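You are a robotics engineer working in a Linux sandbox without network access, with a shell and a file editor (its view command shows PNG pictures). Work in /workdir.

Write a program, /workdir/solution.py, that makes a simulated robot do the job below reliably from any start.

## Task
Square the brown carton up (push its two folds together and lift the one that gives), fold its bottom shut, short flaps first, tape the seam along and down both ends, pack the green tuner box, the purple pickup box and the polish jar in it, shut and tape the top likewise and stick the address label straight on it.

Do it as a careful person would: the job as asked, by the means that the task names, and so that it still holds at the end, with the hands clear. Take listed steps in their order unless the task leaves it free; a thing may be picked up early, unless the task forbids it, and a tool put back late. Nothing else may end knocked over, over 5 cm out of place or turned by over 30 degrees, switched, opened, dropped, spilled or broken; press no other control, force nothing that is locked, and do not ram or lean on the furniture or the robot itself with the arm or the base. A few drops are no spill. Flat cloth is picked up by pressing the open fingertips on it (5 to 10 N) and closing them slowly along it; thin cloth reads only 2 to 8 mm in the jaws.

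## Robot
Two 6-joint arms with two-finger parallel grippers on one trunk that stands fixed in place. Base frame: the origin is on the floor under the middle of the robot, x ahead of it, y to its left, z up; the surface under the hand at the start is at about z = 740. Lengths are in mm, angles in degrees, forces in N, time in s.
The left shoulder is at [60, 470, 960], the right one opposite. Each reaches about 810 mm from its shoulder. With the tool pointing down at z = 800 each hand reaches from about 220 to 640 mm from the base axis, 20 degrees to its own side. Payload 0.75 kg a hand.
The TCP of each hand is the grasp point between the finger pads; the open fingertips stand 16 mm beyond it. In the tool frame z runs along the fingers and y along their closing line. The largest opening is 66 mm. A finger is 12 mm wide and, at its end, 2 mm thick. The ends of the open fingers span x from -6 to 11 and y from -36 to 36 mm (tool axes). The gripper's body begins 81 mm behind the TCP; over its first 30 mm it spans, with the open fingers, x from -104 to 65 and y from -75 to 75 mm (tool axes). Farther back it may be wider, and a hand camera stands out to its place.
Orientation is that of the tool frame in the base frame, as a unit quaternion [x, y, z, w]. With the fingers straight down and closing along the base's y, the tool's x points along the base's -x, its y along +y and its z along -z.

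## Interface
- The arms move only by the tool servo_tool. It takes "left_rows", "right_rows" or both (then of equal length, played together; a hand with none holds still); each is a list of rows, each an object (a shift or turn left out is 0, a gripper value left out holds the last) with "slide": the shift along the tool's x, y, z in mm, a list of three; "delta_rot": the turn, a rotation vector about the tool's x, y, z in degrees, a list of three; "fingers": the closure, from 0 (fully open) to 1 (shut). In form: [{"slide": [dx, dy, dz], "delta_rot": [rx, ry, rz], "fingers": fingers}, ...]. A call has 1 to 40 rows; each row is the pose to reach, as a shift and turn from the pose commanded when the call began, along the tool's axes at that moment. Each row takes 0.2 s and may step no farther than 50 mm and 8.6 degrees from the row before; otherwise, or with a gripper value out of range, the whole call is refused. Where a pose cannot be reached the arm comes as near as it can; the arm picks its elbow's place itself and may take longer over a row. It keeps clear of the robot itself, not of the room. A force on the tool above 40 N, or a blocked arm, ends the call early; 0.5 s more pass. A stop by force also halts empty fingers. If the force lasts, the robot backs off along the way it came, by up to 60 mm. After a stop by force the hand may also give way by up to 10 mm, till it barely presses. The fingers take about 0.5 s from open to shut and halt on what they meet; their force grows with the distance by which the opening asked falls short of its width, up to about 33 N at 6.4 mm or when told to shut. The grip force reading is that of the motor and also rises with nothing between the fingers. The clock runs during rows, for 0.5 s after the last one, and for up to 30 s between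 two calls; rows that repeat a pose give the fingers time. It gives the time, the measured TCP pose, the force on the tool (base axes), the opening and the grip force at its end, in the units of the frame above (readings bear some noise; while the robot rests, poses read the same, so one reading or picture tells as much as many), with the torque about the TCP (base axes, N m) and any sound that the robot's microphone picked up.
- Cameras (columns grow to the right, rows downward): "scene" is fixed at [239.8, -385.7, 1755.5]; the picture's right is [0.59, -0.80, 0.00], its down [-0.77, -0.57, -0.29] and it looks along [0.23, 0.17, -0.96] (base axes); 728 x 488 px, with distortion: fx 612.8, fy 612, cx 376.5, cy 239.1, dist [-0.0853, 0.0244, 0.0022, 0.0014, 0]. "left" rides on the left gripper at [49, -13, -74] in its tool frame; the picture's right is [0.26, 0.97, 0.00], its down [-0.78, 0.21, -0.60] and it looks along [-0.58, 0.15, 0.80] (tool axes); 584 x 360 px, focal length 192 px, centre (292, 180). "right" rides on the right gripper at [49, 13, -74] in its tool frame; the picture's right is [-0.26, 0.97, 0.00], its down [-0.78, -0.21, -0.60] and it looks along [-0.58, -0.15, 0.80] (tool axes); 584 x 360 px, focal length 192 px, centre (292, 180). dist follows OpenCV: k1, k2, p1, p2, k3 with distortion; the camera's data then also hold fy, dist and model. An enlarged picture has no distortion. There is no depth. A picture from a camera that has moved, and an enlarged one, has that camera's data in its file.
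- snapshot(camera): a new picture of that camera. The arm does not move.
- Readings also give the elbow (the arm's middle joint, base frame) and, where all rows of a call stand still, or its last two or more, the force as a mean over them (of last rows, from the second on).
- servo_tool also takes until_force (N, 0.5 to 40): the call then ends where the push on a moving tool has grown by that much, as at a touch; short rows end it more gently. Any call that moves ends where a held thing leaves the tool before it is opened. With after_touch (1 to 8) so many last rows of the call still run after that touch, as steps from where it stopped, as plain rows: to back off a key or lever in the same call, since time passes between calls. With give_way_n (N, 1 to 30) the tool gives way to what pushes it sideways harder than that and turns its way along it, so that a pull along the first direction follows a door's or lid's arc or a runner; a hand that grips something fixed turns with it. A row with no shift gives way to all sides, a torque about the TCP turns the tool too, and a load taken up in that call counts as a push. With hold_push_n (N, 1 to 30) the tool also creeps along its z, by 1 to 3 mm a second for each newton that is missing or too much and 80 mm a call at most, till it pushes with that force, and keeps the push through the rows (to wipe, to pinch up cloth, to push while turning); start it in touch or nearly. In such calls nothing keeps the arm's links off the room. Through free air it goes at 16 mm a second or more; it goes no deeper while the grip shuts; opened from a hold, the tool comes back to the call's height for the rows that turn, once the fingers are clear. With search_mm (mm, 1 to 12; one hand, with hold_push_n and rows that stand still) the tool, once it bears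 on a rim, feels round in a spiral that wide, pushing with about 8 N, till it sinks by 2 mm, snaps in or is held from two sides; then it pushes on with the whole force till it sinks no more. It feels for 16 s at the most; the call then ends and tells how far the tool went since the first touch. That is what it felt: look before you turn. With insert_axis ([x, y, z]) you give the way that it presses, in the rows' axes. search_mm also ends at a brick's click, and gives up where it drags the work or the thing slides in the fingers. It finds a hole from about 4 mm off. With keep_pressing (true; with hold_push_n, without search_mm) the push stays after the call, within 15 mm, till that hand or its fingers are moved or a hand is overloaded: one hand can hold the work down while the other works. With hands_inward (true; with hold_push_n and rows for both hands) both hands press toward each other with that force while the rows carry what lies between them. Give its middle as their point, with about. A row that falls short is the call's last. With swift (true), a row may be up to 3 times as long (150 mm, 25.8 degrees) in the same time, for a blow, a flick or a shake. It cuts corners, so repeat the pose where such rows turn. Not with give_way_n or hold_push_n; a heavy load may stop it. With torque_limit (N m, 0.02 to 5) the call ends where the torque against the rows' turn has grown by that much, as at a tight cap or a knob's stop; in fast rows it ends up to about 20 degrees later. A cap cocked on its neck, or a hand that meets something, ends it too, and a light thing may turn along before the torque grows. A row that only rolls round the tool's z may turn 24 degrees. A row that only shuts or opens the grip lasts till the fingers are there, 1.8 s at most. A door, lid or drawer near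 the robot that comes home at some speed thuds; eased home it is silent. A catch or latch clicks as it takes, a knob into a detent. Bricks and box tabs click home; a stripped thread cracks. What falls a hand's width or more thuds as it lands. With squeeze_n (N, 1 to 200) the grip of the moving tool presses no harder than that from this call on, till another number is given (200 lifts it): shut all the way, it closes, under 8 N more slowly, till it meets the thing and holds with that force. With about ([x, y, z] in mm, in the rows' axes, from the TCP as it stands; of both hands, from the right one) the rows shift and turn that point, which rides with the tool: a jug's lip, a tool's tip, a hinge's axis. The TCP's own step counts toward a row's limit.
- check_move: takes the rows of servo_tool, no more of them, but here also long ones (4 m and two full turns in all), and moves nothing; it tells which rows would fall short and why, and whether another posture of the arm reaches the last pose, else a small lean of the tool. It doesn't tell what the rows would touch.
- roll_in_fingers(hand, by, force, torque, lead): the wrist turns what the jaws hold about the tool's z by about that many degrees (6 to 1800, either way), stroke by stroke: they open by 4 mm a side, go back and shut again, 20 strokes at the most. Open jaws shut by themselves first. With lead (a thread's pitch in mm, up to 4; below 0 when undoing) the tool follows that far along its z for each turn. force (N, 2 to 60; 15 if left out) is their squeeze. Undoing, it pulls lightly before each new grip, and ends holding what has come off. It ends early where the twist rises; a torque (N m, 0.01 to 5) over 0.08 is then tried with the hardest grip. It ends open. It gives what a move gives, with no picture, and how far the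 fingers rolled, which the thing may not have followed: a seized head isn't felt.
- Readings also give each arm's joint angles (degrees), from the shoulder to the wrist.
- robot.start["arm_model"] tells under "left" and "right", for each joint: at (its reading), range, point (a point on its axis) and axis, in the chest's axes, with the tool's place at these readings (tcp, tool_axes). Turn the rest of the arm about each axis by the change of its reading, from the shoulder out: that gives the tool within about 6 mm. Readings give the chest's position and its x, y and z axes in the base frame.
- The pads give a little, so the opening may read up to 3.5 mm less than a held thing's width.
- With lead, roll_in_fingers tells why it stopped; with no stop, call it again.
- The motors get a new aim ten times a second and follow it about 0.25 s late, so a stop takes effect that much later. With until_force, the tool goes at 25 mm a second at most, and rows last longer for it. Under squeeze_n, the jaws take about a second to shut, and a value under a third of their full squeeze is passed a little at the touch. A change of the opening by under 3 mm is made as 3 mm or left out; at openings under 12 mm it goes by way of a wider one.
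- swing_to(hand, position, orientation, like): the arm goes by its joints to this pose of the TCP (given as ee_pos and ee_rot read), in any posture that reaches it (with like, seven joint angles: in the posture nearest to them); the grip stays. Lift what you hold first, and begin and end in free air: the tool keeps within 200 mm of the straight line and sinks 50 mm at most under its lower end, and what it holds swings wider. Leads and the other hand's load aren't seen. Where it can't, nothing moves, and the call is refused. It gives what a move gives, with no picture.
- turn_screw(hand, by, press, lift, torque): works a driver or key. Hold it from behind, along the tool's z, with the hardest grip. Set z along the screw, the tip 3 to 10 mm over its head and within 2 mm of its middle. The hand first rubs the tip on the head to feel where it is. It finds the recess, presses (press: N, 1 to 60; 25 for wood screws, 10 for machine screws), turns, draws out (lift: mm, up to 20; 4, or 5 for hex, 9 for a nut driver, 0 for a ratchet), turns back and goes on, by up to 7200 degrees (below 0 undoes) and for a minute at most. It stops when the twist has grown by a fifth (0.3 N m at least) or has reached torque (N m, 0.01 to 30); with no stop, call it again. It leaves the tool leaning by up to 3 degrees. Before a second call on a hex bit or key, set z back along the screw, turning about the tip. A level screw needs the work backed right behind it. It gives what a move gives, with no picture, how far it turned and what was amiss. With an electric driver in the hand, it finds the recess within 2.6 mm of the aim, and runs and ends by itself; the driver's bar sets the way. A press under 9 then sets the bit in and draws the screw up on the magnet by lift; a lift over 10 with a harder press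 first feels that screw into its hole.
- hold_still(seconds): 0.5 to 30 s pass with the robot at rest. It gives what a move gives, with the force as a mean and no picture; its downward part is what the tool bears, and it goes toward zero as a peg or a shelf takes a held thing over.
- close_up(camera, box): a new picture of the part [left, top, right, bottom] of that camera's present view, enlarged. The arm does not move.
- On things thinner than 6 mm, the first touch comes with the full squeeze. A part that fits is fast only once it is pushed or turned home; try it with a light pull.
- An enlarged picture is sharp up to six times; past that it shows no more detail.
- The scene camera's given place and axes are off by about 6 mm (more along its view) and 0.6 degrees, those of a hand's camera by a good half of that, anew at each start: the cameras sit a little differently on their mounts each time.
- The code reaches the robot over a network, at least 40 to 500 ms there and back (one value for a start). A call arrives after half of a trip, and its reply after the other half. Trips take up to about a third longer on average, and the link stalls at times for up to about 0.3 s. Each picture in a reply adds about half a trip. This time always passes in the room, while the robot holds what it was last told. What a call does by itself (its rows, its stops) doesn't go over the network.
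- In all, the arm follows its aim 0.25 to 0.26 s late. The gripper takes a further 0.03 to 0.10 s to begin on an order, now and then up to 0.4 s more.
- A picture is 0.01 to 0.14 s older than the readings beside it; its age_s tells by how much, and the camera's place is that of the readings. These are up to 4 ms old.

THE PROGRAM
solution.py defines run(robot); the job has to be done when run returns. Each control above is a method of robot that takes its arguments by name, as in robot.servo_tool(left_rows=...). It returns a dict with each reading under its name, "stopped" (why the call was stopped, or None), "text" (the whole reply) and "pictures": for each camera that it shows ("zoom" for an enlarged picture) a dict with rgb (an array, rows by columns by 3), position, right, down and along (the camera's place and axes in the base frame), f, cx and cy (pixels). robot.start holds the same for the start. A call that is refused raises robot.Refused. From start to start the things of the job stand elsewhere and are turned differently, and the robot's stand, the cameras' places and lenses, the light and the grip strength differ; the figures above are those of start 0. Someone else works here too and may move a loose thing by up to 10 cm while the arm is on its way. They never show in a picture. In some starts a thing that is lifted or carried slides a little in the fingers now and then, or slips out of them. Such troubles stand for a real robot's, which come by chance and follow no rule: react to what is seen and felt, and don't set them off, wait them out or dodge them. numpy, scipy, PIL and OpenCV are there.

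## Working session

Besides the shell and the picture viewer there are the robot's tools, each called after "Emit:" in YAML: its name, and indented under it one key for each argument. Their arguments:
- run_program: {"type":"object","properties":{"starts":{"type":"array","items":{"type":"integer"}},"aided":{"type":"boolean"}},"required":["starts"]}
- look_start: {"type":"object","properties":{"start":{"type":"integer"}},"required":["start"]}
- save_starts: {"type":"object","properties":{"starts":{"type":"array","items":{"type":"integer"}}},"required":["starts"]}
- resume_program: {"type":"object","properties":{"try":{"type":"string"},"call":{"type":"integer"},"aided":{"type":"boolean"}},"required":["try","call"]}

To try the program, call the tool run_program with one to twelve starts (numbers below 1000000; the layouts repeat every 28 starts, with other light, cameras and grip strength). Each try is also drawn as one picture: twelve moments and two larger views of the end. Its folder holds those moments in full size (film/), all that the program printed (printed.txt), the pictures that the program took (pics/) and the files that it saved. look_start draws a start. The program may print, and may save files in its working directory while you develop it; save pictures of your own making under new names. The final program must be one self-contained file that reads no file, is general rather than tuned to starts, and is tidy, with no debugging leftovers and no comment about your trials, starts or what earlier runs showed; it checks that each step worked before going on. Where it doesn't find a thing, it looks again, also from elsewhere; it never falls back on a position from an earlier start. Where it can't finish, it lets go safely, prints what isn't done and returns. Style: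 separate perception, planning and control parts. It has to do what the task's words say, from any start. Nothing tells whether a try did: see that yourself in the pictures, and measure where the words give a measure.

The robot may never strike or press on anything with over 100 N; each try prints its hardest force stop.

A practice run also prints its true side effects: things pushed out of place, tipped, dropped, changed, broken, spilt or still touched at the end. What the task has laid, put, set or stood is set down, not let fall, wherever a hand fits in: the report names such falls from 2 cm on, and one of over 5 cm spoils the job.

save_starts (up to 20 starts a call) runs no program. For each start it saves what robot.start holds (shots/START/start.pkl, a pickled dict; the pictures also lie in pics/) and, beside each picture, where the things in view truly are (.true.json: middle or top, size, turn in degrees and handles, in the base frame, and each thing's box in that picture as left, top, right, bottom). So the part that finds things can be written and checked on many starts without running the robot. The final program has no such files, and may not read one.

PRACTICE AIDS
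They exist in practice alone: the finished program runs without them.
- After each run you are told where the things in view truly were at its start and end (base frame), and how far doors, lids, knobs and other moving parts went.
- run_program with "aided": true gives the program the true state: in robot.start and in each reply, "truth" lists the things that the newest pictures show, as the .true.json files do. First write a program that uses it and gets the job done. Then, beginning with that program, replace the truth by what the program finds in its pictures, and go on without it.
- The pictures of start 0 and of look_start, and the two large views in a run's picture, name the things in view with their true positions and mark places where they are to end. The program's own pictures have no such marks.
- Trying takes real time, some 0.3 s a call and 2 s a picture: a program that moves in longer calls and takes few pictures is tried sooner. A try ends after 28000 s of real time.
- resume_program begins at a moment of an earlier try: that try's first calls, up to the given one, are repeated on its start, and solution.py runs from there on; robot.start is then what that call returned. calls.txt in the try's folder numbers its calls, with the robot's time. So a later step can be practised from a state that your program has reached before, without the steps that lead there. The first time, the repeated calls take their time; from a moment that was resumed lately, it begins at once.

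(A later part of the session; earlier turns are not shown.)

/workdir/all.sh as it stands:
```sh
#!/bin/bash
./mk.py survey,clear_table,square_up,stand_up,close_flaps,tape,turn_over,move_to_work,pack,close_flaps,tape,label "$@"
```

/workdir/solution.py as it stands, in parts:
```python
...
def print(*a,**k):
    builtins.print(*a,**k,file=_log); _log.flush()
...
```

```bash
cd /workdir; cat dev/dbg.py; cat mk.py; cat lg.sh; ./all.sh
```

```text
import pickle, time, sys, builtins, base64, traceback
np.set_printoptions(precision=1, suppress=True, linewidth=200)
_log=open('log.txt','w')
def print(*a,**k):
    builtins.print(*a,**k,file=_log); _log.flush()
def I(v): return ','.join('%d'%round(x) for x in v)
BY_START={}; RESUME=None; STAGES=[]; TRUTH={}; JOB=None; VERBOSE=False
_notes=open('notes.txt','w')
_states=open('states.pkl','wb')
STOPS_SEEN=[]
class Proxy:
    def __init__(s,robot): s._r=robot; s.start=robot.start; s.n=0
    def __getattr__(s,k):
        f=getattr(s._r,k)
        def g(*a,**kw):
            r=f(*a,**kw); s.n+=1
            t=r.get('truth',[]); t=t if isinstance(t,list) else t.get('things',[])
            for x in t: TRUTH[x['name'].replace('brown carton ','').replace(' flap','')]=dict(x,n=s.n)
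            if r.get('stopped'):
                print('   !%d %s'%(s.n,r['stopped'][:80]))
                if 'force' in r['stopped']:
                    STOPS_SEEN.append(s.n)
                    if len([n for n in STOPS_SEEN if n>s.n-12])==2: raise Trouble('dev: force stops')
            for l in r['text'].split('\n'):
                if l.startswith('heard'): (l.replace('rip','').strip(', ')!='heard:') and print('   ',s.n,l[:60])
                elif k in('servo_tool','swing_to') and l.strip() and not l.startswith(('left','right','t:','chest','stop')): _notes.write('%d %s\n'%(s.n,l)); _notes.flush()
            return r
        return g
def truth(tag='',fresh=True,cam='scene'):
    n0=JOB.rig.robot.n-(0 if fresh else 6)
    if fresh: JOB.rig.robot.snapshot(camera=cam)
    T={k:t for k,t in TRUTH.items() if t['n']>n0}; g=lambda n: '%d'%T[n]['now'] if n in T else '-'; o=[]
    if 'brown carton' in T: t=T['brown carton']; o.append('C %s y%s t%s'%(I(t['centre']),t.get('yaw'),t.get('tilt')))
    o.append('wall '+(g('right wall') if 'right wall' in T else g('left wall')))
    for e in ('bottom','top'):
        v=[g('%s %s'%(k,e)) for k in ('left','right','front','back')]
        if any(x not in '-0' for x in v): o.append(e[0].upper()+'lrfb '+','.join(v))
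    print('     ~',tag,'; '.join(o))
def show(tag='',*hands):
    rig=JOB.rig; r=rig.reply; s='[%s] #%d t=%.0f'%(tag,rig.robot.n,r['t'])
    for h in hands or HANDS:
        A=rig.arm[h]
        s+=' | %s %s lag %s F %s w %.0f'%(h[0].upper(),I(apply(A.at,(0,0,16))),I(A.lag),I(A.force),A.width)+(' q '+I(A.q) if margin(A.q)<15 or A.q[2]<45 else '')
    print(s)
def zoom(P,half,cam='scene'):
    v=JOB.sight.view(cam); u=v.project(np.asarray(P,float)); T=v.pose(); h=max(30,half*v.f[0]/max(30,(P-T[:3,3])@T[:3,2])); H,W=v.rgb.shape[:2]; h=min(h,H/2); w=h*W/H
    x,y=np.clip(u[0],w,W-w),np.clip(u[1],h,H-h); JOB.rig.robot.close_up(camera=cam,box=[int(x-w),int(y-h),int(x+w),int(y+h)])
TRUE={'tape gun':'red tape gun','flat carton':'brown carton'}
def err(t):
    x=TRUTH.get(TRUE.get(t.name,t.name))
    if x is None or t.values is None: return '?'
    p=np.array(x['centre'][:2],float); y=x['yaw']+(90 if t.name in('flat carton','label feeder') else 0)
    if t.name=='tape gun': p=p+(rz(y)@vec(36,8,0))[:2]
    return I([*(t.values[:2]-p),0 if 'jar' in t.name else wrapped(t.values[2]-y,180)])
_locate=locate
def locate(views,thing,middle,reach):
    ok=_locate(views,thing,middle,reach)
    if not ok or VERBOSE: print('   locate #%d'%JOB.rig.robot.n,thing.name,ok,err(thing))
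    return ok
def dump(name):
    j=JOB; d={k:v for k,v in j.__dict__.items() if k not in('rig','sight','things')}
    import io
    st=dict(name=name,n=j.rig.robot.n,arms={h:a.__dict__ for h,a in j.rig.arm.items()},optics=j.sight.optics.__dict__,things={k:(t.values,t.z) for k,t in j.things.items()},job=freeze(d),truth=TRUTH)
    pickle.dump(st,_states); _states.flush()
def freeze(x):
    if isinstance(x,dict): return {k:freeze(v) for k,v in x.items()}
    if isinstance(x,list): return [freeze(v) for v in x]
    if type(x).__name__ in('Block','Carton'): return ('obj',type(x).__name__,x.__dict__)
    return x
def thaw(x):
    if isinstance(x,dict): return {k:thaw(v) for k,v in x.items()}
    if isinstance(x,list): return [thaw(v) for v in x]
    if isinstance(x,tuple) and len(x)==3 and isinstance(x[0],str) and x[0]=='obj':
        o=object.__new__(globals()[x[1]]); o.__dict__.update(x[2]); return o
    return x
def restore(robot,st):
    global JOB
    JOB=j=Job(Proxy(robot))
    if st:
        for h in HANDS: j.rig.arm[h].__dict__.update(st['arms'][h])
        j.sight.optics.__dict__.update(st['optics']); j.__dict__.update(thaw(st['job'])); TRUTH.update(st['truth']); j.rig.robot.n=st['n']
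        for k,(v,z) in st['things'].items(): j.things[k].values,j.things[k].z=v,z
    return j
def run(robot):
    j=restore(robot,pickle.loads(base64.b64decode(RESUME)) if RESUME else None)
    for name in BY_START.get(tuple(robot.start['left_ee_pos']),STAGES):
        t=time.process_time()
        try: (globals()[name](j) if name.startswith('x_') else getattr(j,name)())
        except Exception as e:
            print('FAILED',name,'#%d'%j.rig.robot.n,repr(e),' < '.join('%s:%d'%(f.name,f.lineno) for f in traceback.extract_tb(e.__traceback__)[::-1][:5])); truth('end'); show('end')
            builtins.print('FAILED',name,repr(e))
            if type(robot).__name__=='Mock': raise
            return
        if name=='survey': print('  err',' '.join('%s %s'%(k[:5],err(t)) for k,t in j.things.items() if 'carton' not in k),'carton',true_carton(),'|',j.rig.arm['left'].offset,j.rig.arm['right'].offset)
        truth('%s done #%d t=%.0f cpu %.0f:'%(name,j.rig.robot.n+1,j.rig.reply['t'],time.process_time()-t)); dump(name)
_moves=open('moves.pkl','wb'); _drive=Rig.drive
def _d(self,joints,*a,**k):
    r=_drive(self,joints,*a,**k)
    for h in joints:
        A=self.arm[h]
        if not r['stopped']: pickle.dump(dict(h=h,want=A.want,drag=A.drag,q=A.q,read=A.read,cmd=A.order(A.want,A.drag,A.push),push=A.push,F=A.force,w=A.width,n=self.robot.n,step=joints[h][-1]-joints[h][-2] if len(joints[h])>1 else 0*A.want),_moves); _moves.flush()
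    return r
Rig.drive=_d

def true_carton():
    t=TRUTH.get('brown carton'); c=JOB.carton
    if t is None or t['n']<JOB.rig.robot.n-4: return '?'
    p=np.array(t['centre'],float); yaw=t['yaw']+90
    w=TRUTH.get('right wall') or TRUTH.get('left wall'); a=w['now']
    if c.z!=Carton.LYING: p=p+rz(yaw)@vec(88.5*np.sin(np.radians(a)),-85*np.cos(np.radians(a)),0)*(1 if c.z==Carton.BOTTOM_UP else -1)
    return I([*(c.values[:2]-p[:2]),wrapped(c.values[2]-yaw,180),c.values[3]-a])
_fit_carton=fit_carton; LAST=[]
def fit_carton(*a,**k):
    r=_fit_carton(*a,**k); LAST.append('%.2f'%r[1]); return r
_see=Job.see_carton
def see(self,*a,**k):
    LAST.clear()
    try: return _see(self,*a,**k)
    finally: print('   see #%d'%self.rig.robot.n,*LAST,I(self.carton.values),'err',true_carton())
Job.see_carton=see

TRIES=3
def show_gun(U):
    rig=JOB.rig; A=rig.arm['right']; g=inv(U)@A.at@inv(JOB.on_gun)
    print('  gun #%d %s phi %.0f lag %s F %s w %.0f'%(rig.robot.n,I(apply(g,ROLLER)),np.degrees(np.arctan2(-g[0,0],-g[2,0])),I(A.lag@U[:3,:3]),I(A.force@U[:3,:3]),A.width),'rip'*JOB.heard('rip'))

def x_label(j):
    global SLOPES_L,label_place,plan_label
    SLOPES_L=(47,); c=j.carton; p=apply(c.base,(0,-20,0)); fake=standing((p[0],p[1],51),TABLE+7.5-SURFACE-47); _p=plan_label; _l=label_place
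    label_place=lambda c,s:_l(fake,s); plan_label=lambda f,c,b:_p(f,fake,b); j.label()
def x_label2(j):
    global PINCHES
    PINCHES=((10,-35),); x_label(j)

def keep(name,views,*extra):
    with open('keep_%s.pkl'%name,'ab') as f: pickle.dump(([{k:(v.__dict__ if k=='optics' else v) for k,v in w.__dict__.items() if k not in('scores','tones')} for w in views],extra),f)

def held_at(tag):
    rig=JOB.rig; rig.robot.snapshot(camera='scene'); t=TRUTH['brown carton']
    print('  held',tag,'C',I(t['centre']),t['yaw'],t['tilt'],*['| %d lag %s F %s'%(apply(rig.at(h),(0,0,16))[2]-t['centre'][2],I(rig.arm[h].lag),I(rig.arm[h].force)) for h in HANDS])
#!/usr/bin/env python3
"""mk.py stage,stage,... [extra files] [@try_start:stage] [-v] -> solution.py"""
import sys,glob,pickle,base64
files='base shape eye find geo plan job dbg'.split(); res=None; tail=''
for a in sys.argv[2:]:
    if a.startswith('@'): res=a[1:].split(':')
    elif '=' in a:
        n,st=a.split('='); tail+='BY_START[%r]=%r\n'%(tuple(pickle.load(open('/workdir/shots/%s/start.pkl'%n,'rb'))['left_ee_pos']),st.split(','))
    elif a=='-v': tail+='VERBOSE=True\n'
    else: files.append(a)
src='\n\n'.join(open('/workdir/dev/'+a+'.py').read() for a in files)+'\nSTAGES=%r\n'%sys.argv[1].split(',')+tail
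if res:
    t,s=res[0].split('_'); d='/workdir/runs/%03d_start%s'%(int(t),s); best=None
    with open(d+'/states.pkl','rb') as f:
        try:
            while True:
                st=pickle.load(f)
                if st['name']==res[1]: best=st
        except EOFError: pass
    print('resume',d,'state n',best['n'],'first call',open(d+'/calls.txt').readline().strip())
    src+='RESUME=%r\n'%base64.b64encode(pickle.dumps(best))
open('/workdir/solution.py','w').write(src)
compile(src,'solution.py','exec')
#!/bin/bash
# lg.sh [run number] [width]: logs of the last run
n=${1:-$(ls /workdir/runs | tail -1 | cut -c1-3)}
for d in /workdir/runs/${n}_*; do echo "== $(basename $d)"; cut -c1-${2:-200} $d/log.txt; grep -v -E '^$|^FAILED' $d/printed.txt | tail -3 | cut -c1-200; done
```

Emit:
run_program:
  starts: [44,47,18,5]
  aided: true

```text
start 44: the program ran to its end; ended at 142 s after 67 calls; force stops 0; side effects: pc pickup is still touched; pc tuners is still touched; pc polish is still touched; picture: runs/075_start44/film.png
truly, at the start (base frame, mm): brown carton middle [358.0, -65.0, 742.0], turned -89.0 degrees; green tuner box middle [417.0, 122.0, 757.0], turned 1.0 degrees; brown carton inside top [313.0, -65.0, 828.0], turned -89.0 degrees; purple pickup box middle [308.0, 157.0, 759.0], turned -82.0 degrees; polish jar middle [442.0, 275.0, 761.0], turned -12.0 degrees; address label middle [557.0, 112.0, 815.0], turned -81.0 degrees; brown carton left wall middle [357.0, -30.0, 749.0], turned to 2.0 degrees (shut 90.0, open 0.0); brown carton left bottom flap middle [267.0, -31.0, 749.0], turned to 0.0 degrees (shut 90.0, open 0.0); brown carton front bottom flap middle [264.0, -66.0, 742.0], turned to 0.0 degrees (shut 90.0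, open 0.0); brown carton back wall middle [359.0, -235.0, 752.0], turned to 178.0 degrees (shut 90.0, open 0.0); brown carton left top flap middle [447.0, -29.0, 749.0], turned to 0.0 degrees (shut 90.0, open 0.0); brown carton front top flap middle [451.0, -64.0, 742.0], turned to 0.0 degrees (shut 90.0, open 0.0); brown carton back bottom flap middle [266.0, -236.0, 752.0], turned to 0.0 degrees (shut 90.0, open 0.0); brown carton back top flap middle [453.0, -234.0, 752.0], turned to 0.0 degrees (shut 90.0, open 0.0); label feeder middle [616.0, 122.0, 777.0], turned -81.0 degrees
truly, at the end (base frame, mm): green tuner box middle [4.0, -79.0, 850.0], turned -1.0 degrees; brown carton inside top [313.0, -65.0, 828.0], turned -89.0 degrees; purple pickup box middle [1.0, 2.0, 852.0], turned 180.0 degrees; polish jar middle [6.0, 83.0, 854.0], turned -12.0 degrees; address label middle [557.0, 112.0, 815.0], turned -81.0 degrees; brown carton left bottom flap middle [267.0, -31.0, 749.0], turned to 0.0 degrees (shut 90.0, open 0.0); brown carton front bottom flap middle [264.0, -66.0, 742.0], turned to 0.0 degrees (shut 90.0, open 0.0); red tape gun middle [446.0, -545.0, 769.0], turned -1.0 degrees; brown carton left wall middle [357.0, -30.0, 749.0], turned to 2.0 degrees (shut 90.0, open 0.0); brown carton back bottom flap middle [266.0, -236.0, 752.0], turned to 0.0 degrees (shut 90.0, open 0.0)
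truly, parts that move: brown carton left wall turns from 90 (shut) to 0 (open) degrees: 2 at the start, 2 to 2 on the way, 2 at the end; brown carton left bottom flap turns from 90 (shut) to 0 (open) degrees: 0 at the start, 0 to 0 on the way, 0 at the end; brown carton front bottom flap turns from 90 (shut) to 0 (open) degrees: 0 at the start, 0 to 0 on the way, 0 at the end; brown carton back wall turns from 90 (shut) to 0 (open) degrees: 178 at the start, 178 to 178 on the way, 178 at the end; brown carton left top flap turns from 90 (shut) to 0 (open) degrees: 0 at the start, 0 to 0 on the way, 0 at the end; brown carton front top flap turns from 90 (shut) to 0 (open) degrees: 0 at the start, 0 to 0 on the way, 0 at the end; brown carton back bottom flap turns from 90 (shut) to 0 (open) degrees: 0 at the start, 0 to 0 on the way, 0 at the end; brown carton back top flap turns from 90 (shut) to 0 (open) degrees: 0 at the start, 0 to 0 on the way, 0 at the end
FAILED square_up NameError("name 'tip_pose' is not defined")

start 47: the program ran to its end; ended at 191 s after 79 calls; force stops 0; side effects: pc pickup is still touched; pc tuners is still touched; pc polish is still touched; picture: runs/075_start47/film.png
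truly, at the start (base frame, mm): brown carton middle [318.0, -164.0, 742.0], turned -70.0 degrees; green tuner box middle [387.0, 226.0, 757.0], turned 53.0 degrees; brown carton inside top [276.0, -179.0, 828.0], turned -70.0 degrees; purple pickup box middle [332.0, 44.0, 759.0], turned 92.0 degrees; polish jar middle [281.0, 309.0, 761.0], turned -52.0 degrees; address label middle [410.0, 50.0, 815.0], turned -73.0 degrees; label feeder middle [467.0, 68.0, 777.0], turned -73.0 degrees; brown carton left top flap middle [390.0, -100.0, 749.0], turned to 0.0 degrees (shut 90.0, open 0.0); brown carton left wall middle [305.0, -131.0, 749.0], turned to 2.0 degrees (shut 90.0, open 0.0); brown carton left bottom flap middle [221.0, -162.0, 749.0], turned to 0.0 degrees (shut 90.0, open 0.0); brown carton front bottom flap middle [229.0, -196.0, 742.0], turned to 0.0 degrees (shut 90.0, open 0.0); brown carton front top flap middle [406.0, -132.0, 742.0], turned to 0.0 degrees (shut 90.0, open 0.0); brown carton back wall middle [376.0, -324.0, 752.0], turned to 178.0 degrees (shut 90.0, open 0.0); brown carton back bottom flap middle [288.0, -356.0, 752.0], turned to 0.0 degrees (shut 90.0, open 0.0); brown carton back top flap middle [464.0, -291.0, 752.0], turned to 0.0 degrees (shut 90.0, open 0.0); leaflet middle [698.0, -129.0, 873.0], turned -102.0 degrees
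truly, at the end (base frame, mm): brown carton middle [318.0, -164.0, 742.0], turned -70.0 degrees; green tuner box middle [7.0, -84.0, 850.0], turned 0.0 degrees; brown carton inside top [276.0, -179.0, 828.0], turned -70.0 degrees; purple pickup box middle [7.0, 75.0, 852.0], turned -179.0 degrees; polish jar middle [6.0, -3.0, 854.0], turned 127.0 degrees; address label middle [410.0, 50.0, 815.0], turned -73.0 degrees; brown carton left bottom flap middle [221.0, -162.0, 749.0], turned to 0.0 degrees (shut 90.0, open 0.0); brown carton front bottom flap middle [229.0, -196.0, 742.0], turned to 0.0 degrees (shut 90.0, open 0.0); brown carton left wall middle [305.0, -131.0, 749.0], turned to 2.0 degrees (shut 90.0, open 0.0); red tape gun middle [457.0, -618.0, 769.0], turned 20.0 degrees; brown carton back bottom flap middle [288.0, -356.0, 752.0], turned to 0.0 degrees (shut 90.0, open 0.0); brown carton back wall middle [376.0, -324.0, 752.0], turned to 178.0 degrees (shut 90.0, open 0.0); brown carton left top flap middle [390.0, -100.0, 749.0], turned to 0.0 degrees (shut 90.0, open 0.0)
truly, parts that move: brown carton left top flap turns from 90 (shut) to 0 (open) degrees: 0 at the start, 0 to 0 on the way, 0 at the end; brown carton left wall turns from 90 (shut) to 0 (open) degrees: 2 at the start, 2 to 2 on the way, 2 at the end; brown carton left bottom flap turns from 90 (shut) to 0 (open) degrees: 0 at the start, 0 to 0 on the way, 0 at the end; brown carton front bottom flap turns from 90 (shut) to 0 (open) degrees: 0 at the start, 0 to 0 on the way, 0 at the end; brown carton front top flap turns from 90 (shut) to 0 (open) degrees: 0 at the start, 0 to 0 on the way, 0 at the end; brown carton back wall turns from 90 (shut) to 0 (open) degrees: 178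 at the start, 178 to 178 on the way, 178 at the end; brown carton back bottom flap turns from 90 (shut) to 0 (open) degrees: 0 at the start, 0 to 0 on the way, 0 at the end; brown carton back top flap turns from 90 (shut) to 0 (open) degrees: 0 at the start, 0 to 0 on the way, 0 at the end
FAILED square_up NameError("name 'tip_pose' is not defined")

start 18: the program ran to its end; ended at 140 s after 65 calls; force stops 0; side effects: pc pickup is still touched; pc tuners is still touched; pc polish is still touched; picture: runs/075_start18/film.png
truly, at the start (base frame, mm): brown carton middle [384.0, -204.0, 742.0], turned -89.0 degrees; green tuner box middle [342.0, 198.0, 757.0], turned -109.0 degrees; brown carton inside top [339.0, -205.0, 828.0], turned -89.0 degrees; purple pickup box middle [303.0, -5.0, 759.0], turned 116.0 degrees; polish jar middle [432.0, 168.0, 761.0], turned 179.0 degrees; address label middle [392.0, 16.0, 815.0], turned -101.0 degrees; brown carton back top flap middle [481.0, -372.0, 752.0], turned to 0.0 degrees (shut 90.0, open 0.0); brown carton back wall middle [387.0, -374.0, 752.0], turned to 178.0 degrees (shut 90.0, open 0.0); label feeder middle [451.0, 5.0, 777.0], turned -101.0 degrees; brown carton back bottom flap middle [293.0, -375.0, 752.0], turned to 0.0 degrees (shut 90.0, open 0.0); brown carton front top flap middle [478.0, -203.0, 742.0], turned to 0.0 degrees (shut 90.0, open 0.0); brown carton left top flap middle [473.0, -167.0, 749.0], turned to 0.0 degrees (shut 90.0, open 0.0); brown carton left bottom flap middle [294.0, -170.0, 749.0], turned to 0.0 degrees (shut 90.0, open 0.0); brown carton left wall middle [383.0, -169.0, 749.0], turned to 2.0 degrees (shut 90.0, open 0.0); brown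 carton front bottom flap middle [290.0, -206.0, 742.0], turned to 0.0 degrees (shut 90.0, open 0.0); leaflet middle [698.0, -178.0, 873.0], turned -90.0 degrees
truly, at the end (base frame, mm): brown carton middle [384.0, -204.0, 742.0], turned -89.0 degrees; green tuner box middle [9.0, -86.0, 850.0], turned -180.0 degrees; brown carton inside top [339.0, -205.0, 828.0], turned -89.0 degrees; purple pickup box middle [8.0, 79.0, 852.0], turned 180.0 degrees; polish jar middle [6.0, -5.0, 854.0], turned 179.0 degrees; address label middle [392.0, 16.0, 815.0], turned -101.0 degrees; red tape gun middle [400.0, -663.0, 769.0], turned 15.0 degrees; brown carton back bottom flap middle [293.0, -375.0, 752.0], turned to 0.0 degrees (shut 90.0, open 0.0); brown carton back wall middle [387.0, -374.0, 752.0], turned to 178.0 degrees (shut 90.0, open 0.0); brown carton left bottom flap middle [294.0, -170.0, 749.0], turned to 0.0 degrees (shut 90.0, open 0.0); brown carton front bottom flap middle [290.0, -206.0, 742.0], turned to 0.0 degrees (shut 90.0, open 0.0); brown carton back top flap middle [481.0, -372.0, 752.0], turned to 0.0 degrees (shut 90.0, open 0.0)
truly, parts that move: brown carton back top flap turns from 90 (shut) to 0 (open) degrees: 0 at the start, 0 to 0 on the way, 0 at the end; brown carton back wall turns from 90 (shut) to 0 (open) degrees: 178 at the start, 178 to 178 on the way, 178 at the end; brown carton back bottom flap turns from 90 (shut) to 0 (open) degrees: 0 at the start, 0 to 0 on the way, 0 at the end; brown carton front top flap turns from 90 (shut) to 0 (open) degrees: 0 at the start, 0 to 0 on the way, 0 at the end; brown carton left top flap turns from 90 (shut) to 0 (open) degrees: 0 at the start, 0 to 0 on the way, 0 at the end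; brown carton left bottom flap turns from 90 (shut) to 0 (open) degrees: 0 at the start, 0 to 0 on the way, 0 at the end; brown carton left wall turns from 90 (shut) to 0 (open) degrees: 2 at the start, 2 to 2 on the way, 2 at the end; brown carton front bottom flap turns from 90 (shut) to 0 (open) degrees: 0 at the start, 0 to 0 on the way, 0 at the end
FAILED square_up NameError("name 'tip_pose' is not defined")

start 5: the program ran to its end; ended at 172 s after 78 calls; force stops 0; side effects: pc pickup is still touched; pc tuners is still touched; pc polish is still touched; picture: runs/075_start5/film.png
truly, at the start (base frame, mm): brown carton middle [491.0, -70.0, 742.0], turned -85.0 degrees; green tuner box middle [544.0, 180.0, 757.0], turned -90.0 degrees; brown carton inside top [447.0, -73.0, 828.0], turned -85.0 degrees; purple pickup box middle [436.0, 155.0, 759.0], turned -22.0 degrees; polish jar middle [483.0, 323.0, 761.0], turned -119.0 degrees; address label middle [605.0, 245.0, 815.0], turned -111.0 degrees; brown carton left bottom flap middle [399.0, -42.0, 749.0], turned to 0.0 degrees (shut 90.0, open 0.0); brown carton front bottom flap middle [398.0, -77.0, 742.0], turned to 0.0 degrees (shut 90.0, open 0.0); brown carton left wall middle [488.0, -35.0, 749.0], turned to 2.0 degrees (shut 90.0, open 0.0); brown carton back bottom flap middle [412.0, -247.0, 752.0], turned to 0.0 degrees (shut 90.0, open 0.0); brown carton back wall middle [505.0, -239.0, 752.0], turned to 178.0 degrees (shut 90.0, open 0.0); brown carton left top flap middle [578.0, -27.0, 749.0], turned to 0.0 degrees (shut 90.0, open 0.0); brown carton front top flap middle [585.0, -62.0, 742.0], turned to 0.0 degrees (shut 90.0, open 0.0); label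 feeder middle [661.0, 224.0, 777.0], turned -111.0 degrees
truly, at the end (base frame, mm): green tuner box middle [3.0, 86.0, 850.0], turned 179.0 degrees; brown carton inside top [447.0, -73.0, 828.0], turned -85.0 degrees; address label middle [605.0, 245.0, 815.0], turned -111.0 degrees
truly, parts that move: brown carton left bottom flap turns from 90 (shut) to 0 (open) degrees: 0 at the start, 0 to 0 on the way, 0 at the end; brown carton front bottom flap turns from 90 (shut) to 0 (open) degrees: 0 at the start, 0 to 0 on the way, 0 at the end; brown carton left wall turns from 90 (shut) to 0 (open) degrees: 2 at the start, 2 to 2 on the way, 2 at the end; brown carton back bottom flap turns from 90 (shut) to 0 (open) degrees: 0 at the start, 0 to 0 on the way, 0 at the end; brown carton back wall turns from 90 (shut) to 0 (open) degrees: 178 at the start, 178 to 178 on the way, 178 at the end; brown carton left top flap turns from 90 (shut) to 0 (open) degrees: 0 at the start, 0 to 0 on the way, 0 at the end; brown carton front top flap turns from 90 (shut) to 0 (open) degrees: 0 at the start, 0 to 0 on the way, 0 at the end; brown carton right bottom flap turns from 90 (shut) to 0 (open) degrees: -0 at the start, -0 to -0 on the way, -0 at the end
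FAILED square_up NameError("name 'tip_pose' is not defined")
```

```bash
cd /workdir; cat > names.py <<'E'
#!/usr/bin/env python3
"""undefined and unused globals of solution.py"""
import symtable,builtins,sys,ast,re
src=open(sys.argv[1] if len(sys.argv)>1 else '/workdir/solution.py').read()
t=symtable.symtable(src,'s','exec')
G={s.get_name() for s in t.get_symbols() if s.is_assigned() or s.is_imported() or s.is_namespace()}
used=set()
def walk(x):
    for s in x.get_symbols():
        if (s.is_global() or x is t) and s.is_referenced():
            used.add(s.get_name())
            if s.get_name() not in G and not hasattr(builtins,s.get_name()): print('UNDEFINED',s.get_name(),'in',x.get_name())
    for c in x.get_children(): walk(c)
walk(t)
print('unused:',' '.join(sorted(G-used)))
tree=ast.parse(src)
attrs={n.attr for n in ast.walk(tree) if isinstance(n,ast.Attribute)}
print('unused methods:',' '.join(c.name+'.'+f.name for c in tree.body if isinstance(c,ast.ClassDef) for f in c.body if isinstance(f,ast.FunctionDef) and f.name not in attrs and not f.name.startswith('__')))
defined={f.name for c in tree.body if isinstance(c,ast.ClassDef) for f in c.body if isinstance(f,ast.FunctionDef)}|{n.attr for n in ast.walk(tree) if isinstance(n,ast.Attribute) and isinstance(n.ctx,ast.Store)}|{t.id for c in tree.body if isinstance(c,ast.ClassDef) for f in c.body if isinstance(f,ast.Assign) for tt in f.targets for t in ast.walk(tt) if isinstance(t,ast.Name)}
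print('unknown attrs:',{n.attr for n in ast.walk(tree) if isinstance(n,ast.Attribute) and isinstance(n.value,ast.Name) and n.value.id in('self','rig','arm') and n.attr not in defined})
names=[n.name for n in tree.body if isinstance(n,(ast.FunctionDef,ast.ClassDef))]+[x.id for n in tree.body if isinstance(n,ast.Assign) for tt in n.targets for x in ast.walk(tt) if isinstance(x,ast.Name)]
print('twice:',{n for n in names if names.count(n)>1})
E
chmod +x names.py; ./names.py; grep -n -A6 "def tip_pose" dev_ctx9/*.py runs/0[5-7]*/solution.py 2>/dev/null | head -20; grep -n tip_pose dev/plan.py
```

```text
UNDEFINED tip_pose in stop_pose
UNDEFINED why in plan
unused: least_squares run sys x_label2
unused methods: View.lift Job.rest Job.survey Job.clear_table Job.square_up Job.stand_up Job.move_to_work Job.close_flaps Job.tape Job.turn_over Job.pack
unknown attrs: set()
twice: {'locate', 'Job', 'STAGES', 'ERRORS', 'TRIES', 'fit_carton', 'Rig'}
dev_ctx9/base.py:353:def tip_pose(P, R):
dev_ctx9/base.py-354-    """The tool pose that has the fingertips' middle at P."""
dev_ctx9/base.py-355-    return pose(np.asarray(P, float) - 16.0 * R[:, 2], R)
--
dev_ctx9/base_old.py:242:def tip_pose(P, R):
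dev_ctx9/base_old.py-243-    """The tool pose that has the fingertips' middle at P."""
dev_ctx9/base_old.py-244-    return pose(np.asarray(P, float) - 16.0 * R[:, 2], R)
dev_ctx9/base_old.py-245-
dev_ctx9/base_old.py-246-
dev_ctx9/base_old.py-247-def joint_line(hand, qa, qb, deg=5.0):
dev_ctx9/base_old.py-248-    n = max(1, int(np.ceil(np.abs(qb - qa).max() / deg)))
--
runs/050_start18/solution.py:350:def tip_pose(P, R):
runs/050_start18/solution.py-351-    """The tool pose that has the fingertips' middle at P."""
runs/050_start18/solution.py-352-    return pose(np.asarray(P, float) - 16.0 * R[:, 2], R)
runs/050_start18/solution.py-353-
runs/050_start18/solution.py-354-
runs/050_start18/solution.py-355-def joint_line(hand, qa, qb, deg=5.0):
runs/050_start18/solution.py-356-    n = max(1, int(np.ceil(np.abs(qb - qa).max() / deg)))
--
38:    return F @ tip_pose((-30, 131, 1), aim(leaning(way, 42), -way) @ rz(flip)) @ pose((-5, 0, 0))
139:def fingertip_pose(P, R, toward):
146:    return U @ fingertip_pose(point, level(*way), toward)
158:    return fingertip_pose(on_flap(H, angle, height, along) + opening / 2 * turned[:, 1],
389:    return M @ fingertip_pose(edge - 123.5 * inward, R, inward)
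482:    return F @ fingertip_pose(vec(-14, along, up) - back * direction(azimuth), level(azimuth, slope, roll), Z)
```

```bash
cd /workdir; ./lg.sh
```

```text
== 075_start18
leaflet [ 618.7 -182.8   -3.1]
  err tape  -2,1,1 label 0,1,0 leafl -79,-5,87 green 1,3,0 purpl -1,1,0 polis -1,1,0 carton -1,1,0,0 | [ 0.7  0.2 -0.1 -1.9 -0.3  4.7] [-0.3  0.3 -0.   0.6 -0.3 -1.8]
     ~ survey done #30 t=70 cpu 4: C 384,-204,742 y-89.0 t0; wall 2
     ~ clear_table done #64 t=139 cpu 3: C 384,-204,742 y-89.0 t0; wall -
FAILED square_up #64 NameError("name 'tip_pose' is not defined") stop_pose:1068 < stop_cost:1098 < squarings:1111 < cost:1125 < <genexpr>:1025
     ~ end C 384,-204,742 y-89.0 t0; wall -
[end] #65 t=139 | L 12,84,902 lag 2,-2,1 F 1,0,-8 w 66 | R 311,-551,1099 lag -1,1,2 F 0,0,-1 w 66
== 075_start44
leaflet [ 709.3 -216.1   -4.2]
  err tape  8,4,1 label 1,5,1 leafl ? green 0,4,1 purpl 0,2,2 polis 0,6,0 carton ? | [-1.4 -0.1  0.2  2.3  0.3 -2.4] [ 1.1  0.  -0.1 -1.7 -1.6 -0.3]
     ~ survey done #30 t=69 cpu 4: wall 2
     ~ clear_table done #66 t=142 cpu 3: wall 2
FAILED square_up #66 NameError("name 'tip_pose' is not defined") stop_pose:1068 < stop_cost:1098 < squarings:1111 < cost:1125 < <genexpr>:1025
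     ~ end wall 2
[end] #67 t=142 | L 8,83,900 lag 2,-1,3 F 1,0,-8 w 66 | R 316,-553,1104 lag -3,0,0 F 0,1,0 w 66
== 075_start47
leaflet [ 611.1 -107.5  -13. ]
  err tape  2,0,0 label 3,2,0 leafl -87,21,89 green 3,3,-1 purpl 1,3,0 polis 0,3,0 carton 1,1,0,0 | [ 0.7  0.3 -0.2 -2.4 -0.2  3.1] [ 0.4 -0.1 -0.  -0.6 -0.3  0.1]
     ~ survey done #30 t=76 cpu 4: C 318,-164,742 y-70.0 t0; wall 2
   locate #52 polish jar False 41,75,0
     ~ clear_table done #78 t=189 cpu 4: C 318,-164,742 y-70.0 t0; wall 2
FAILED square_up #78 NameError("name 'tip_pose' is not defined") stop_pose:1068 < stop_cost:1098 < squarings:1111 < cost:1125 < <genexpr>:1025
     ~ end C 318,-164,742 y-70.0 t0; wall 2
[end] #79 t=189 | L 36,84,905 lag 2,-2,1 F 0,0,-8 w 66 | R 311,-551,1101 lag -2,0,2 F 1,0,0 w 66
== 075_start5
leaflet [791.3 -56.4   1.3]
  err tape  16,12,1 label 3,14,1 leafl ? green 3,13,1 purpl 3,11,1 polis 64,-158,0 carton 8,11,1,0 | [-0.9  0.1 -0.2 -1.4  2.   2.2] [ 1.  -0.2 -0.   1.  -3.8 -3.7]
     ~ survey done #30 t=72 cpu 4: wall 2
   locate #43 polish jar False 64,-158,0
   locate #45 polish jar False 64,-158,0
   locate #46 polish jar False 64,-158,0
   locate #48 polish jar False 64,-158,0
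   locate #51 polish jar False 62,-99,0
   locate #53 polish jar False 62,-99,0
     ~ clear_table done #77 t=171 cpu 4: wall -
FAILED square_up #77 NameError("name 'tip_pose' is not defined") stop_pose:1068 < stop_cost:1098 < squarings:1111 < cost:1125 < <genexpr>:1025
     ~ end wall -
[end] #78 t=171 | L -20,82,903 lag 2,0,2 F 1,2,-7 w 66 | R 325,-547,1105 lag -2,0,3 F -1,0,0 w 66
```

```bash
cd /workdir; cat dev/base.py; grep -n "ERRORS" dev/{shape,eye,find,geo,plan,job}.py; grep -n "why" dev/plan.py
```

```text
import copy
import re

import numpy as np
import cv2
from scipy.optimize import least_squares
from scipy.spatial.transform import Rotation

HANDS = ('left', 'right')
SIDE = {'left': 1.0, 'right': -1.0}
TABLE = 740.0
X, Y, Z = np.eye(3)


def vec(*a):
    return np.array(a, float)


def unit(v):
    v = np.asarray(v, float)
    return v / np.linalg.norm(v)


def rot(axis, deg):
    return Rotation.from_rotvec(unit(axis) * np.radians(deg)).as_matrix()


def rotvec(R):
    return np.degrees(Rotation.from_matrix(R).as_rotvec())


def from_rotvec(v):
    return Rotation.from_rotvec(np.radians(v)).as_matrix()


def pose(p=(0, 0, 0), R=None):
    T = np.eye(4)
    T[:3, 3] = p
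    if R is not None:
        T[:3, :3] = R
    return T


def inv(T):
    return pose(-T[:3, :3].T @ T[:3, 3], T[:3, :3].T)


def apply(T, P):
    return np.asarray(P, float) @ T[:3, :3].T + T[:3, 3]


def shifted(T, d):
    return pose(T[:3, 3] + d, T[:3, :3])


def aim(along, closing):
    """Tool axes with the fingers along one direction and the jaws' line nearest to another."""
    z = unit(along)
    y = unit(np.asarray(closing, float) - z * np.dot(closing, z))
    return np.column_stack([np.cross(y, z), y, z])


def blend(A, B, t):
    return pose(A[:3, 3] * (1 - t) + B[:3, 3] * t,
                A[:3, :3] @ from_rotvec(t * rotvec(A[:3, :3].T @ B[:3, :3])))


def gap(A, B):
    return np.linalg.norm(A[:3, 3] - B[:3, 3]), np.linalg.norm(rotvec(A[:3, :3].T @ B[:3, :3]))


LOW = vec(-175, -104, 2, -175, -105, -175)
HIGH = vec(175, 70, 178, 175, 126, 175)
UPPER, FORE, HAND = vec(60, 0, 300), 300.0, 200.0


def rz(d):
    c, s = np.cos(np.radians(d)), np.sin(np.radians(d))
    return np.array([[c, -s, 0], [s, c, 0], [0, 0, 1.0]])


def ry(d):
    c, s = np.cos(np.radians(d)), np.sin(np.radians(d))
    return np.array([[c, 0, s], [0, 1.0, 0], [-s, 0, c]])


def links(hand, q):
    """Frames of the upper arm, the forearm, the wrist and the tool."""
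    s = SIDE[hand]
    base = rz(-s * q[0])
    upper = pose((60, 470 * s, 960), base @ ry(q[1]))
    fore = pose(apply(upper, UPPER), base @ ry(q[1] + q[2]))
    wrist = pose(apply(fore, (0, 0, FORE)), fore[:3, :3] @ rz(-s * q[3]) @ ry(q[4]))
    tool = pose(apply(wrist, (0, 0, HAND)), wrist[:3, :3] @ rz(-s * q[5]))
    return upper, fore, wrist, tool


def forward(hand, q):
    return links(hand, q)[3]


def postures(hand, T):
    """Joint angles that give a tool pose, whether within the joints' ranges or not."""
    s = SIDE[hand]
    w = T[:3, 3] - HAND * T[:3, 2] - (60, 470 * s, 960)
    q1 = -s * np.degrees(np.arctan2(w[1], w[0]))
    r, a = np.hypot(w[0], w[1]), np.linalg.norm(UPPER)
    d = np.hypot(r, w[2])
    c = (d * d - a * a - FORE * FORE) / (2 * a * FORE)
    if abs(c) > 1:
        return []
    bend = np.arccos(c)
    lean = np.arctan2(r, w[2]) - np.arctan2(FORE * np.sin(bend), a + FORE * np.cos(bend))
    crank = np.arctan2(UPPER[0], UPPER[2])
    q2, q3 = np.degrees(lean - crank), np.degrees(bend + crank)
    M = (rz(-s * q1) @ ry(q2 + q3)).T @ T[:3, :3]
    out = []
    for k in (1, -1):
        q5 = k * np.degrees(np.arccos(np.clip(M[2, 2], -1, 1)))
        q4 = np.degrees(np.arctan2(k * M[1, 2], k * M[0, 2]))
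        q6 = np.degrees(np.arctan2(k * M[2, 1], -k * M[2, 0]))
        out.append(vec(q1, q2, q3, -s * q4, q5, -s * q6))
    return out


def margin(q):
    return float(np.min(np.minimum(q - LOW, HIGH - q)))


def posture(hand, T):
    """The joint angles for a tool pose, with the wrist bent the usual way if its ranges allow."""
    for q in postures(hand, T):
        if margin(q) > 0:
            return q
    raise Trouble('the %s hand cannot reach' % hand)


def line(A, B, mm=30.0, deg=7.0):
    d, a = gap(A, B)
    n = max(1, int(np.ceil(max(d / mm, a / deg))))
    return [blend(A, B, (i + 1) / n) for i in range(n)]


class Trouble(Exception):
    """A step that did not work."""


def follow(hand, path, q):
    """The joint angles along a path for an arm that begins at q; None where it is out of reach."""
    out = []
    for T in path:
        qs = postures(hand, T)
        if not qs:
            return None
        q = min(qs, key=lambda c: np.abs(c - q)[3:].sum())
        out.append(q)
    return np.array(out)


STIFFNESS = vec(2.5, 5.0, 4.0, 1.0, 1.5, 0.5)


def torques(hand, q, loads):
    """Joint torques in N m from forces, each given as (link, point in the link's frame, force)."""
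    frames, s = links(hand, q), SIDE[hand]
    upper, fore, wrist, tool = frames
    axes = np.array([-s * Z, upper[:3, 1], upper[:3, 1], -s * fore[:3, 2], wrist[:3, 1], -s * tool[:3, 2]])
    points = np.array([F[:3, 3] for F in (upper, upper, fore, wrist, wrist, tool)])
    total = np.zeros(6)
    for link, point, force in loads:
        n = (2, 4, 5, 6)[link]
        total[:n] += (axes * np.cross(apply(frames[link], point) - points, force)).sum(1)[:n] / 1000
    return total


WEIGHTS = [(0, (20, 0, 205), -7.75 * Z), (1, (0, 0, 186), -7.16 * Z), (2, (0, 0, 46), -1.13 * Z), (3, (-5, 0, -90), -5.89 * Z)]


def refined(hand, q, position):
    """Joint readings, made to agree with the finer reading of the hand's position."""
    p = forward(hand, q)[:3, 3]
    J = np.column_stack([(forward(hand, q + 0.1 * e)[:3, 3] - p) / 0.1 for e in np.eye(6)])
    return q + J.T @ np.linalg.solve(J @ J.T + np.eye(3), np.asarray(position, float) - p)


class Arm:
    """One arm: where it truly is, where it is wanted, and the order that makes up for offsets, sag and friction."""

    def __init__(self, hand):
        self.hand = hand
        self.offset = np.zeros(6)
        self.bias = np.zeros(6)
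        self.drag = np.zeros(6)
        self.push, self.point, self.load = np.zeros(3), vec(0, 0, 16), []
        self.read = self.want = self.sent = None
        self.in_step = False

    @property
    def q(self):
        return self.read + self.offset

    @property
    def at(self):
        return forward(self.hand, self.q)

    @property
    def goal(self):
        return forward(self.hand, self.want)

    @property
    def lag(self):
        return self.goal[:3, 3] - self.at[:3, 3]

    def stay(self):
        self.want, self.sent, self.drag, self.push = self.q, forward(self.hand, self.read), np.zeros(6), np.zeros(3)
        self.in_step = False

    def order(self, q, drag, push):
        weight = torques(self.hand, q, WEIGHTS)
        sag = vec(0, 0.17, -0.1, 0, 0, 0) - vec(0, 0.25, 0, 0.79, 1.0, 0) * weight
        friction = vec(0.2, 0.56 + 0.07 * abs(weight[1]), 0.4, 0.23, 0.24, 0.2)
        effort = torques(self.hand, q, [(3, self.point, push)] + self.load) / STIFFNESS
        return np.clip(q - self.offset + sag + effort + self.bias + drag * friction, LOW + 0.3, HIGH - 0.3)

    def orders(self, qs, pushes):
        want, drag, out = self.want, self.drag, []
        for q, push in zip(qs, pushes):
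            drag = np.clip(drag + (q - want) / 0.25, -1, 1)
            want = q
            out.append((want, drag, push, forward(self.hand, self.order(q, drag, push))))
        return out


class Rig:
    """The two arms, driven by true poses."""

    def __init__(self, robot):
        self.robot = robot
        self.arm = {h: Arm(h) for h in HANDS}
        self.take(robot.start)
        for arm in self.arm.values():
            arm.stay()

    def take(self, reply):
        self.reply = reply
        for h, arm in self.arm.items():
            arm.read = refined(h, np.delete(np.array(reply[h + '_joint angles'], float), 2), reply[h + '_ee_pos'])
            arm.force = np.array(reply.get(h + '_mean force', reply[h + '_force']), float)
            arm.width = reply[h + '_grip_width']
        return reply

    def goal(self, hand):
        return self.arm[hand].goal

    def at(self, hand):
        return self.arm[hand].at

    def play(self, paths, fingers=None, **options):
        """Takes the hands through their poses, one pose a row."""
        joints = {}
        for h, path in paths.items():
            qs = follow(h, path, self.arm[h].want)
            if qs is None or min(margin(q) for q in qs) < 0 or np.abs(np.diff(np.vstack([self.arm[h].want, qs]), axis=0)).max() > 90:
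                print('unreachable', h, None if qs is None else np.vstack([self.arm[h].want, qs]).round().astype(int))
                raise Trouble('the %s hand cannot reach' % h)
            joints[h] = list(qs)
        return self.drive(joints, fingers, **options)

    def drive(self, joints, fingers=None, push=None, loose=False, **options):
        """Plays joint angles; push gives the force that a hand is to exert at the end, or one for each row."""
        n, plan = max(len(qs) for qs in joints.values()), {}
        for h, qs in joints.items():
            arm = self.arm[h]
            forces = np.asarray((push or {}).get(h, arm.push), float)
            forces = np.linspace(arm.push, forces, n + 1)[1:] if forces.ndim == 1 else forces
            plan[h] = arm.orders(qs + qs[-1:] * (n - len(qs)), forces)
        steps, grips, last = [], [], {h: self.arm[h].sent for h in plan}
        for i in range(n):
            k = max(len(line(last[h], plan[h][i][3], 48.0, 8.3)) for h in plan)
            steps += [{h: (*plan[h][i][:3], blend(last[h], plan[h][i][3], (j + 1) / k)) for h in plan} for j in range(k)]
            grips += [{h: {'fingers': float(np.ravel(f)[min(i, np.size(f) - 1)])} for h, f in (fingers or {}).items()}] * k
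            last = {h: plan[h][i][3] for h in plan}
        first = 0
        while first < len(steps):
            part, rows = steps[first:first + 40], {}
            for h in plan:
                moves = [inv(self.arm[h].sent) @ step[h][3] for step in part]
                rows[h + '_rows'] = [{'slide': D[:3, 3].tolist(), 'delta_rot': rotvec(D[:3, :3]).tolist(), **grip.get(h, {})}
                                     for D, grip in zip(moves, grips[first:])]
            reply = self.take(self.robot.servo_tool(**rows, **options))
            stop = reply['stopped']
            row = re.search(r'row (\d+)', stop or '')
            done = min(int(row.group(1)), len(part)) if row else len(part)
            first += done
            for h in plan:
                arm = self.arm[h]
                arm.want, arm.drag, arm.push, arm.sent = part[done - 1][h]
                if stop and (len(plan) == 1 or h in stop or not row):
                    arm.stay()
            if stop and not (loose and 'left the tool' in stop):
                break
        return reply

    def move(self, hand, *targets, mm=30.0, deg=7.0, fingers=None, push=None, **options):
        path = route(self.goal(hand), targets, mm, deg)
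        return self.play({hand: path}, None if fingers is None else {hand: fingers}, push=None if push is None else {hand: push}, **options)

    def touch(self, hand, way, distance, give=4.0, step=3.0):
        """Steps on from free air till the hand stays behind by give; tells whether it met something."""
        arm, way = self.arm[hand], unit(way)
        least = np.inf
        for _ in range(int(np.ceil(distance / step))):
            self.move(hand, shifted(arm.goal, step * way))
            least = min(least, arm.lag @ way)
            if self.reply['stopped'] or arm.lag @ way > least + give:
                return True
        return False

    def both(self, L, R, mm=30.0, deg=7.0, fingers=None, **options):
        ends = {'left': L, 'right': R}
        n = max(len(line(self.goal(h), T, mm, deg)) for h, T in ends.items())
        return self.play({h: [blend(self.goal(h), T, (i + 1) / n) for i in range(n)] for h, T in ends.items()}, fingers, **options)

    def grip(self, hand, closure, rows=3, **options):
        return self.drive({hand: [self.arm[hand].want] * rows}, {hand: closure}, **options)

    def swing(self, hand, q):
        arm = self.arm[hand]
        drag = np.clip((q - arm.q) / 0.25, -1, 1)
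        order = arm.order(q, drag, np.zeros(3))
        T = forward(hand, order)
        reply = self.take(self.robot.swing_to(hand=hand, position=T[:3, 3].tolist(), like=np.insert(order, 2, 0.0).tolist(),
                                              orientation=Rotation.from_matrix(T[:3, :3]).as_quat().tolist()))
        arm.want, arm.drag, arm.push, arm.sent, arm.in_step = q, drag, np.zeros(3), T, True
        if reply['stopped']:
            arm.stay()
        return reply

    def trim(self, hand):
        """In free air: takes what the arm still lags, as under a load, into its later orders."""
        arm = self.arm[hand]
        arm.bias = np.clip(arm.bias + arm.want - arm.q, -6, 6)


def route(A, targets, mm=30.0, deg=7.0):
    path = []
    for B in targets:
        path += line(A, B, mm, deg)
        A = B
    return path
dev/eye.py:1:ERRORS = {'left': vec(1.5, 1, 1, 3, 3, 3, 2.5, 2.5, 5, 0.3, 0.3, 0.3), 'scene': vec(5, 5, 12, 0.6, 0.6, 0.6)}
dev/eye.py:2:ERRORS['right'] = ERRORS['left']
dev/eye.py:163:        self.error = {c: np.zeros(len(spread)) for c, spread in ERRORS.items()}
dev/eye.py:198:    cameras = list(ERRORS) if optics else []
dev/eye.py:201:    spread = np.concatenate([m.spread for m in models] + [ERRORS[c] for c in cameras])
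dev/eye.py:202:    expected = np.concatenate([m.expected for m in models] + [0 * ERRORS[c] for c in cameras])
432:        print('plan turn', spot, sense, '%.1f' % total, grasps, [why(h,carrying_path(rows,h,*grasps[h]),0)+' '+why(h,carrying_path(rows,h,*grasps[h]),1) for h in grasps]) if total < LOGGED else None
```

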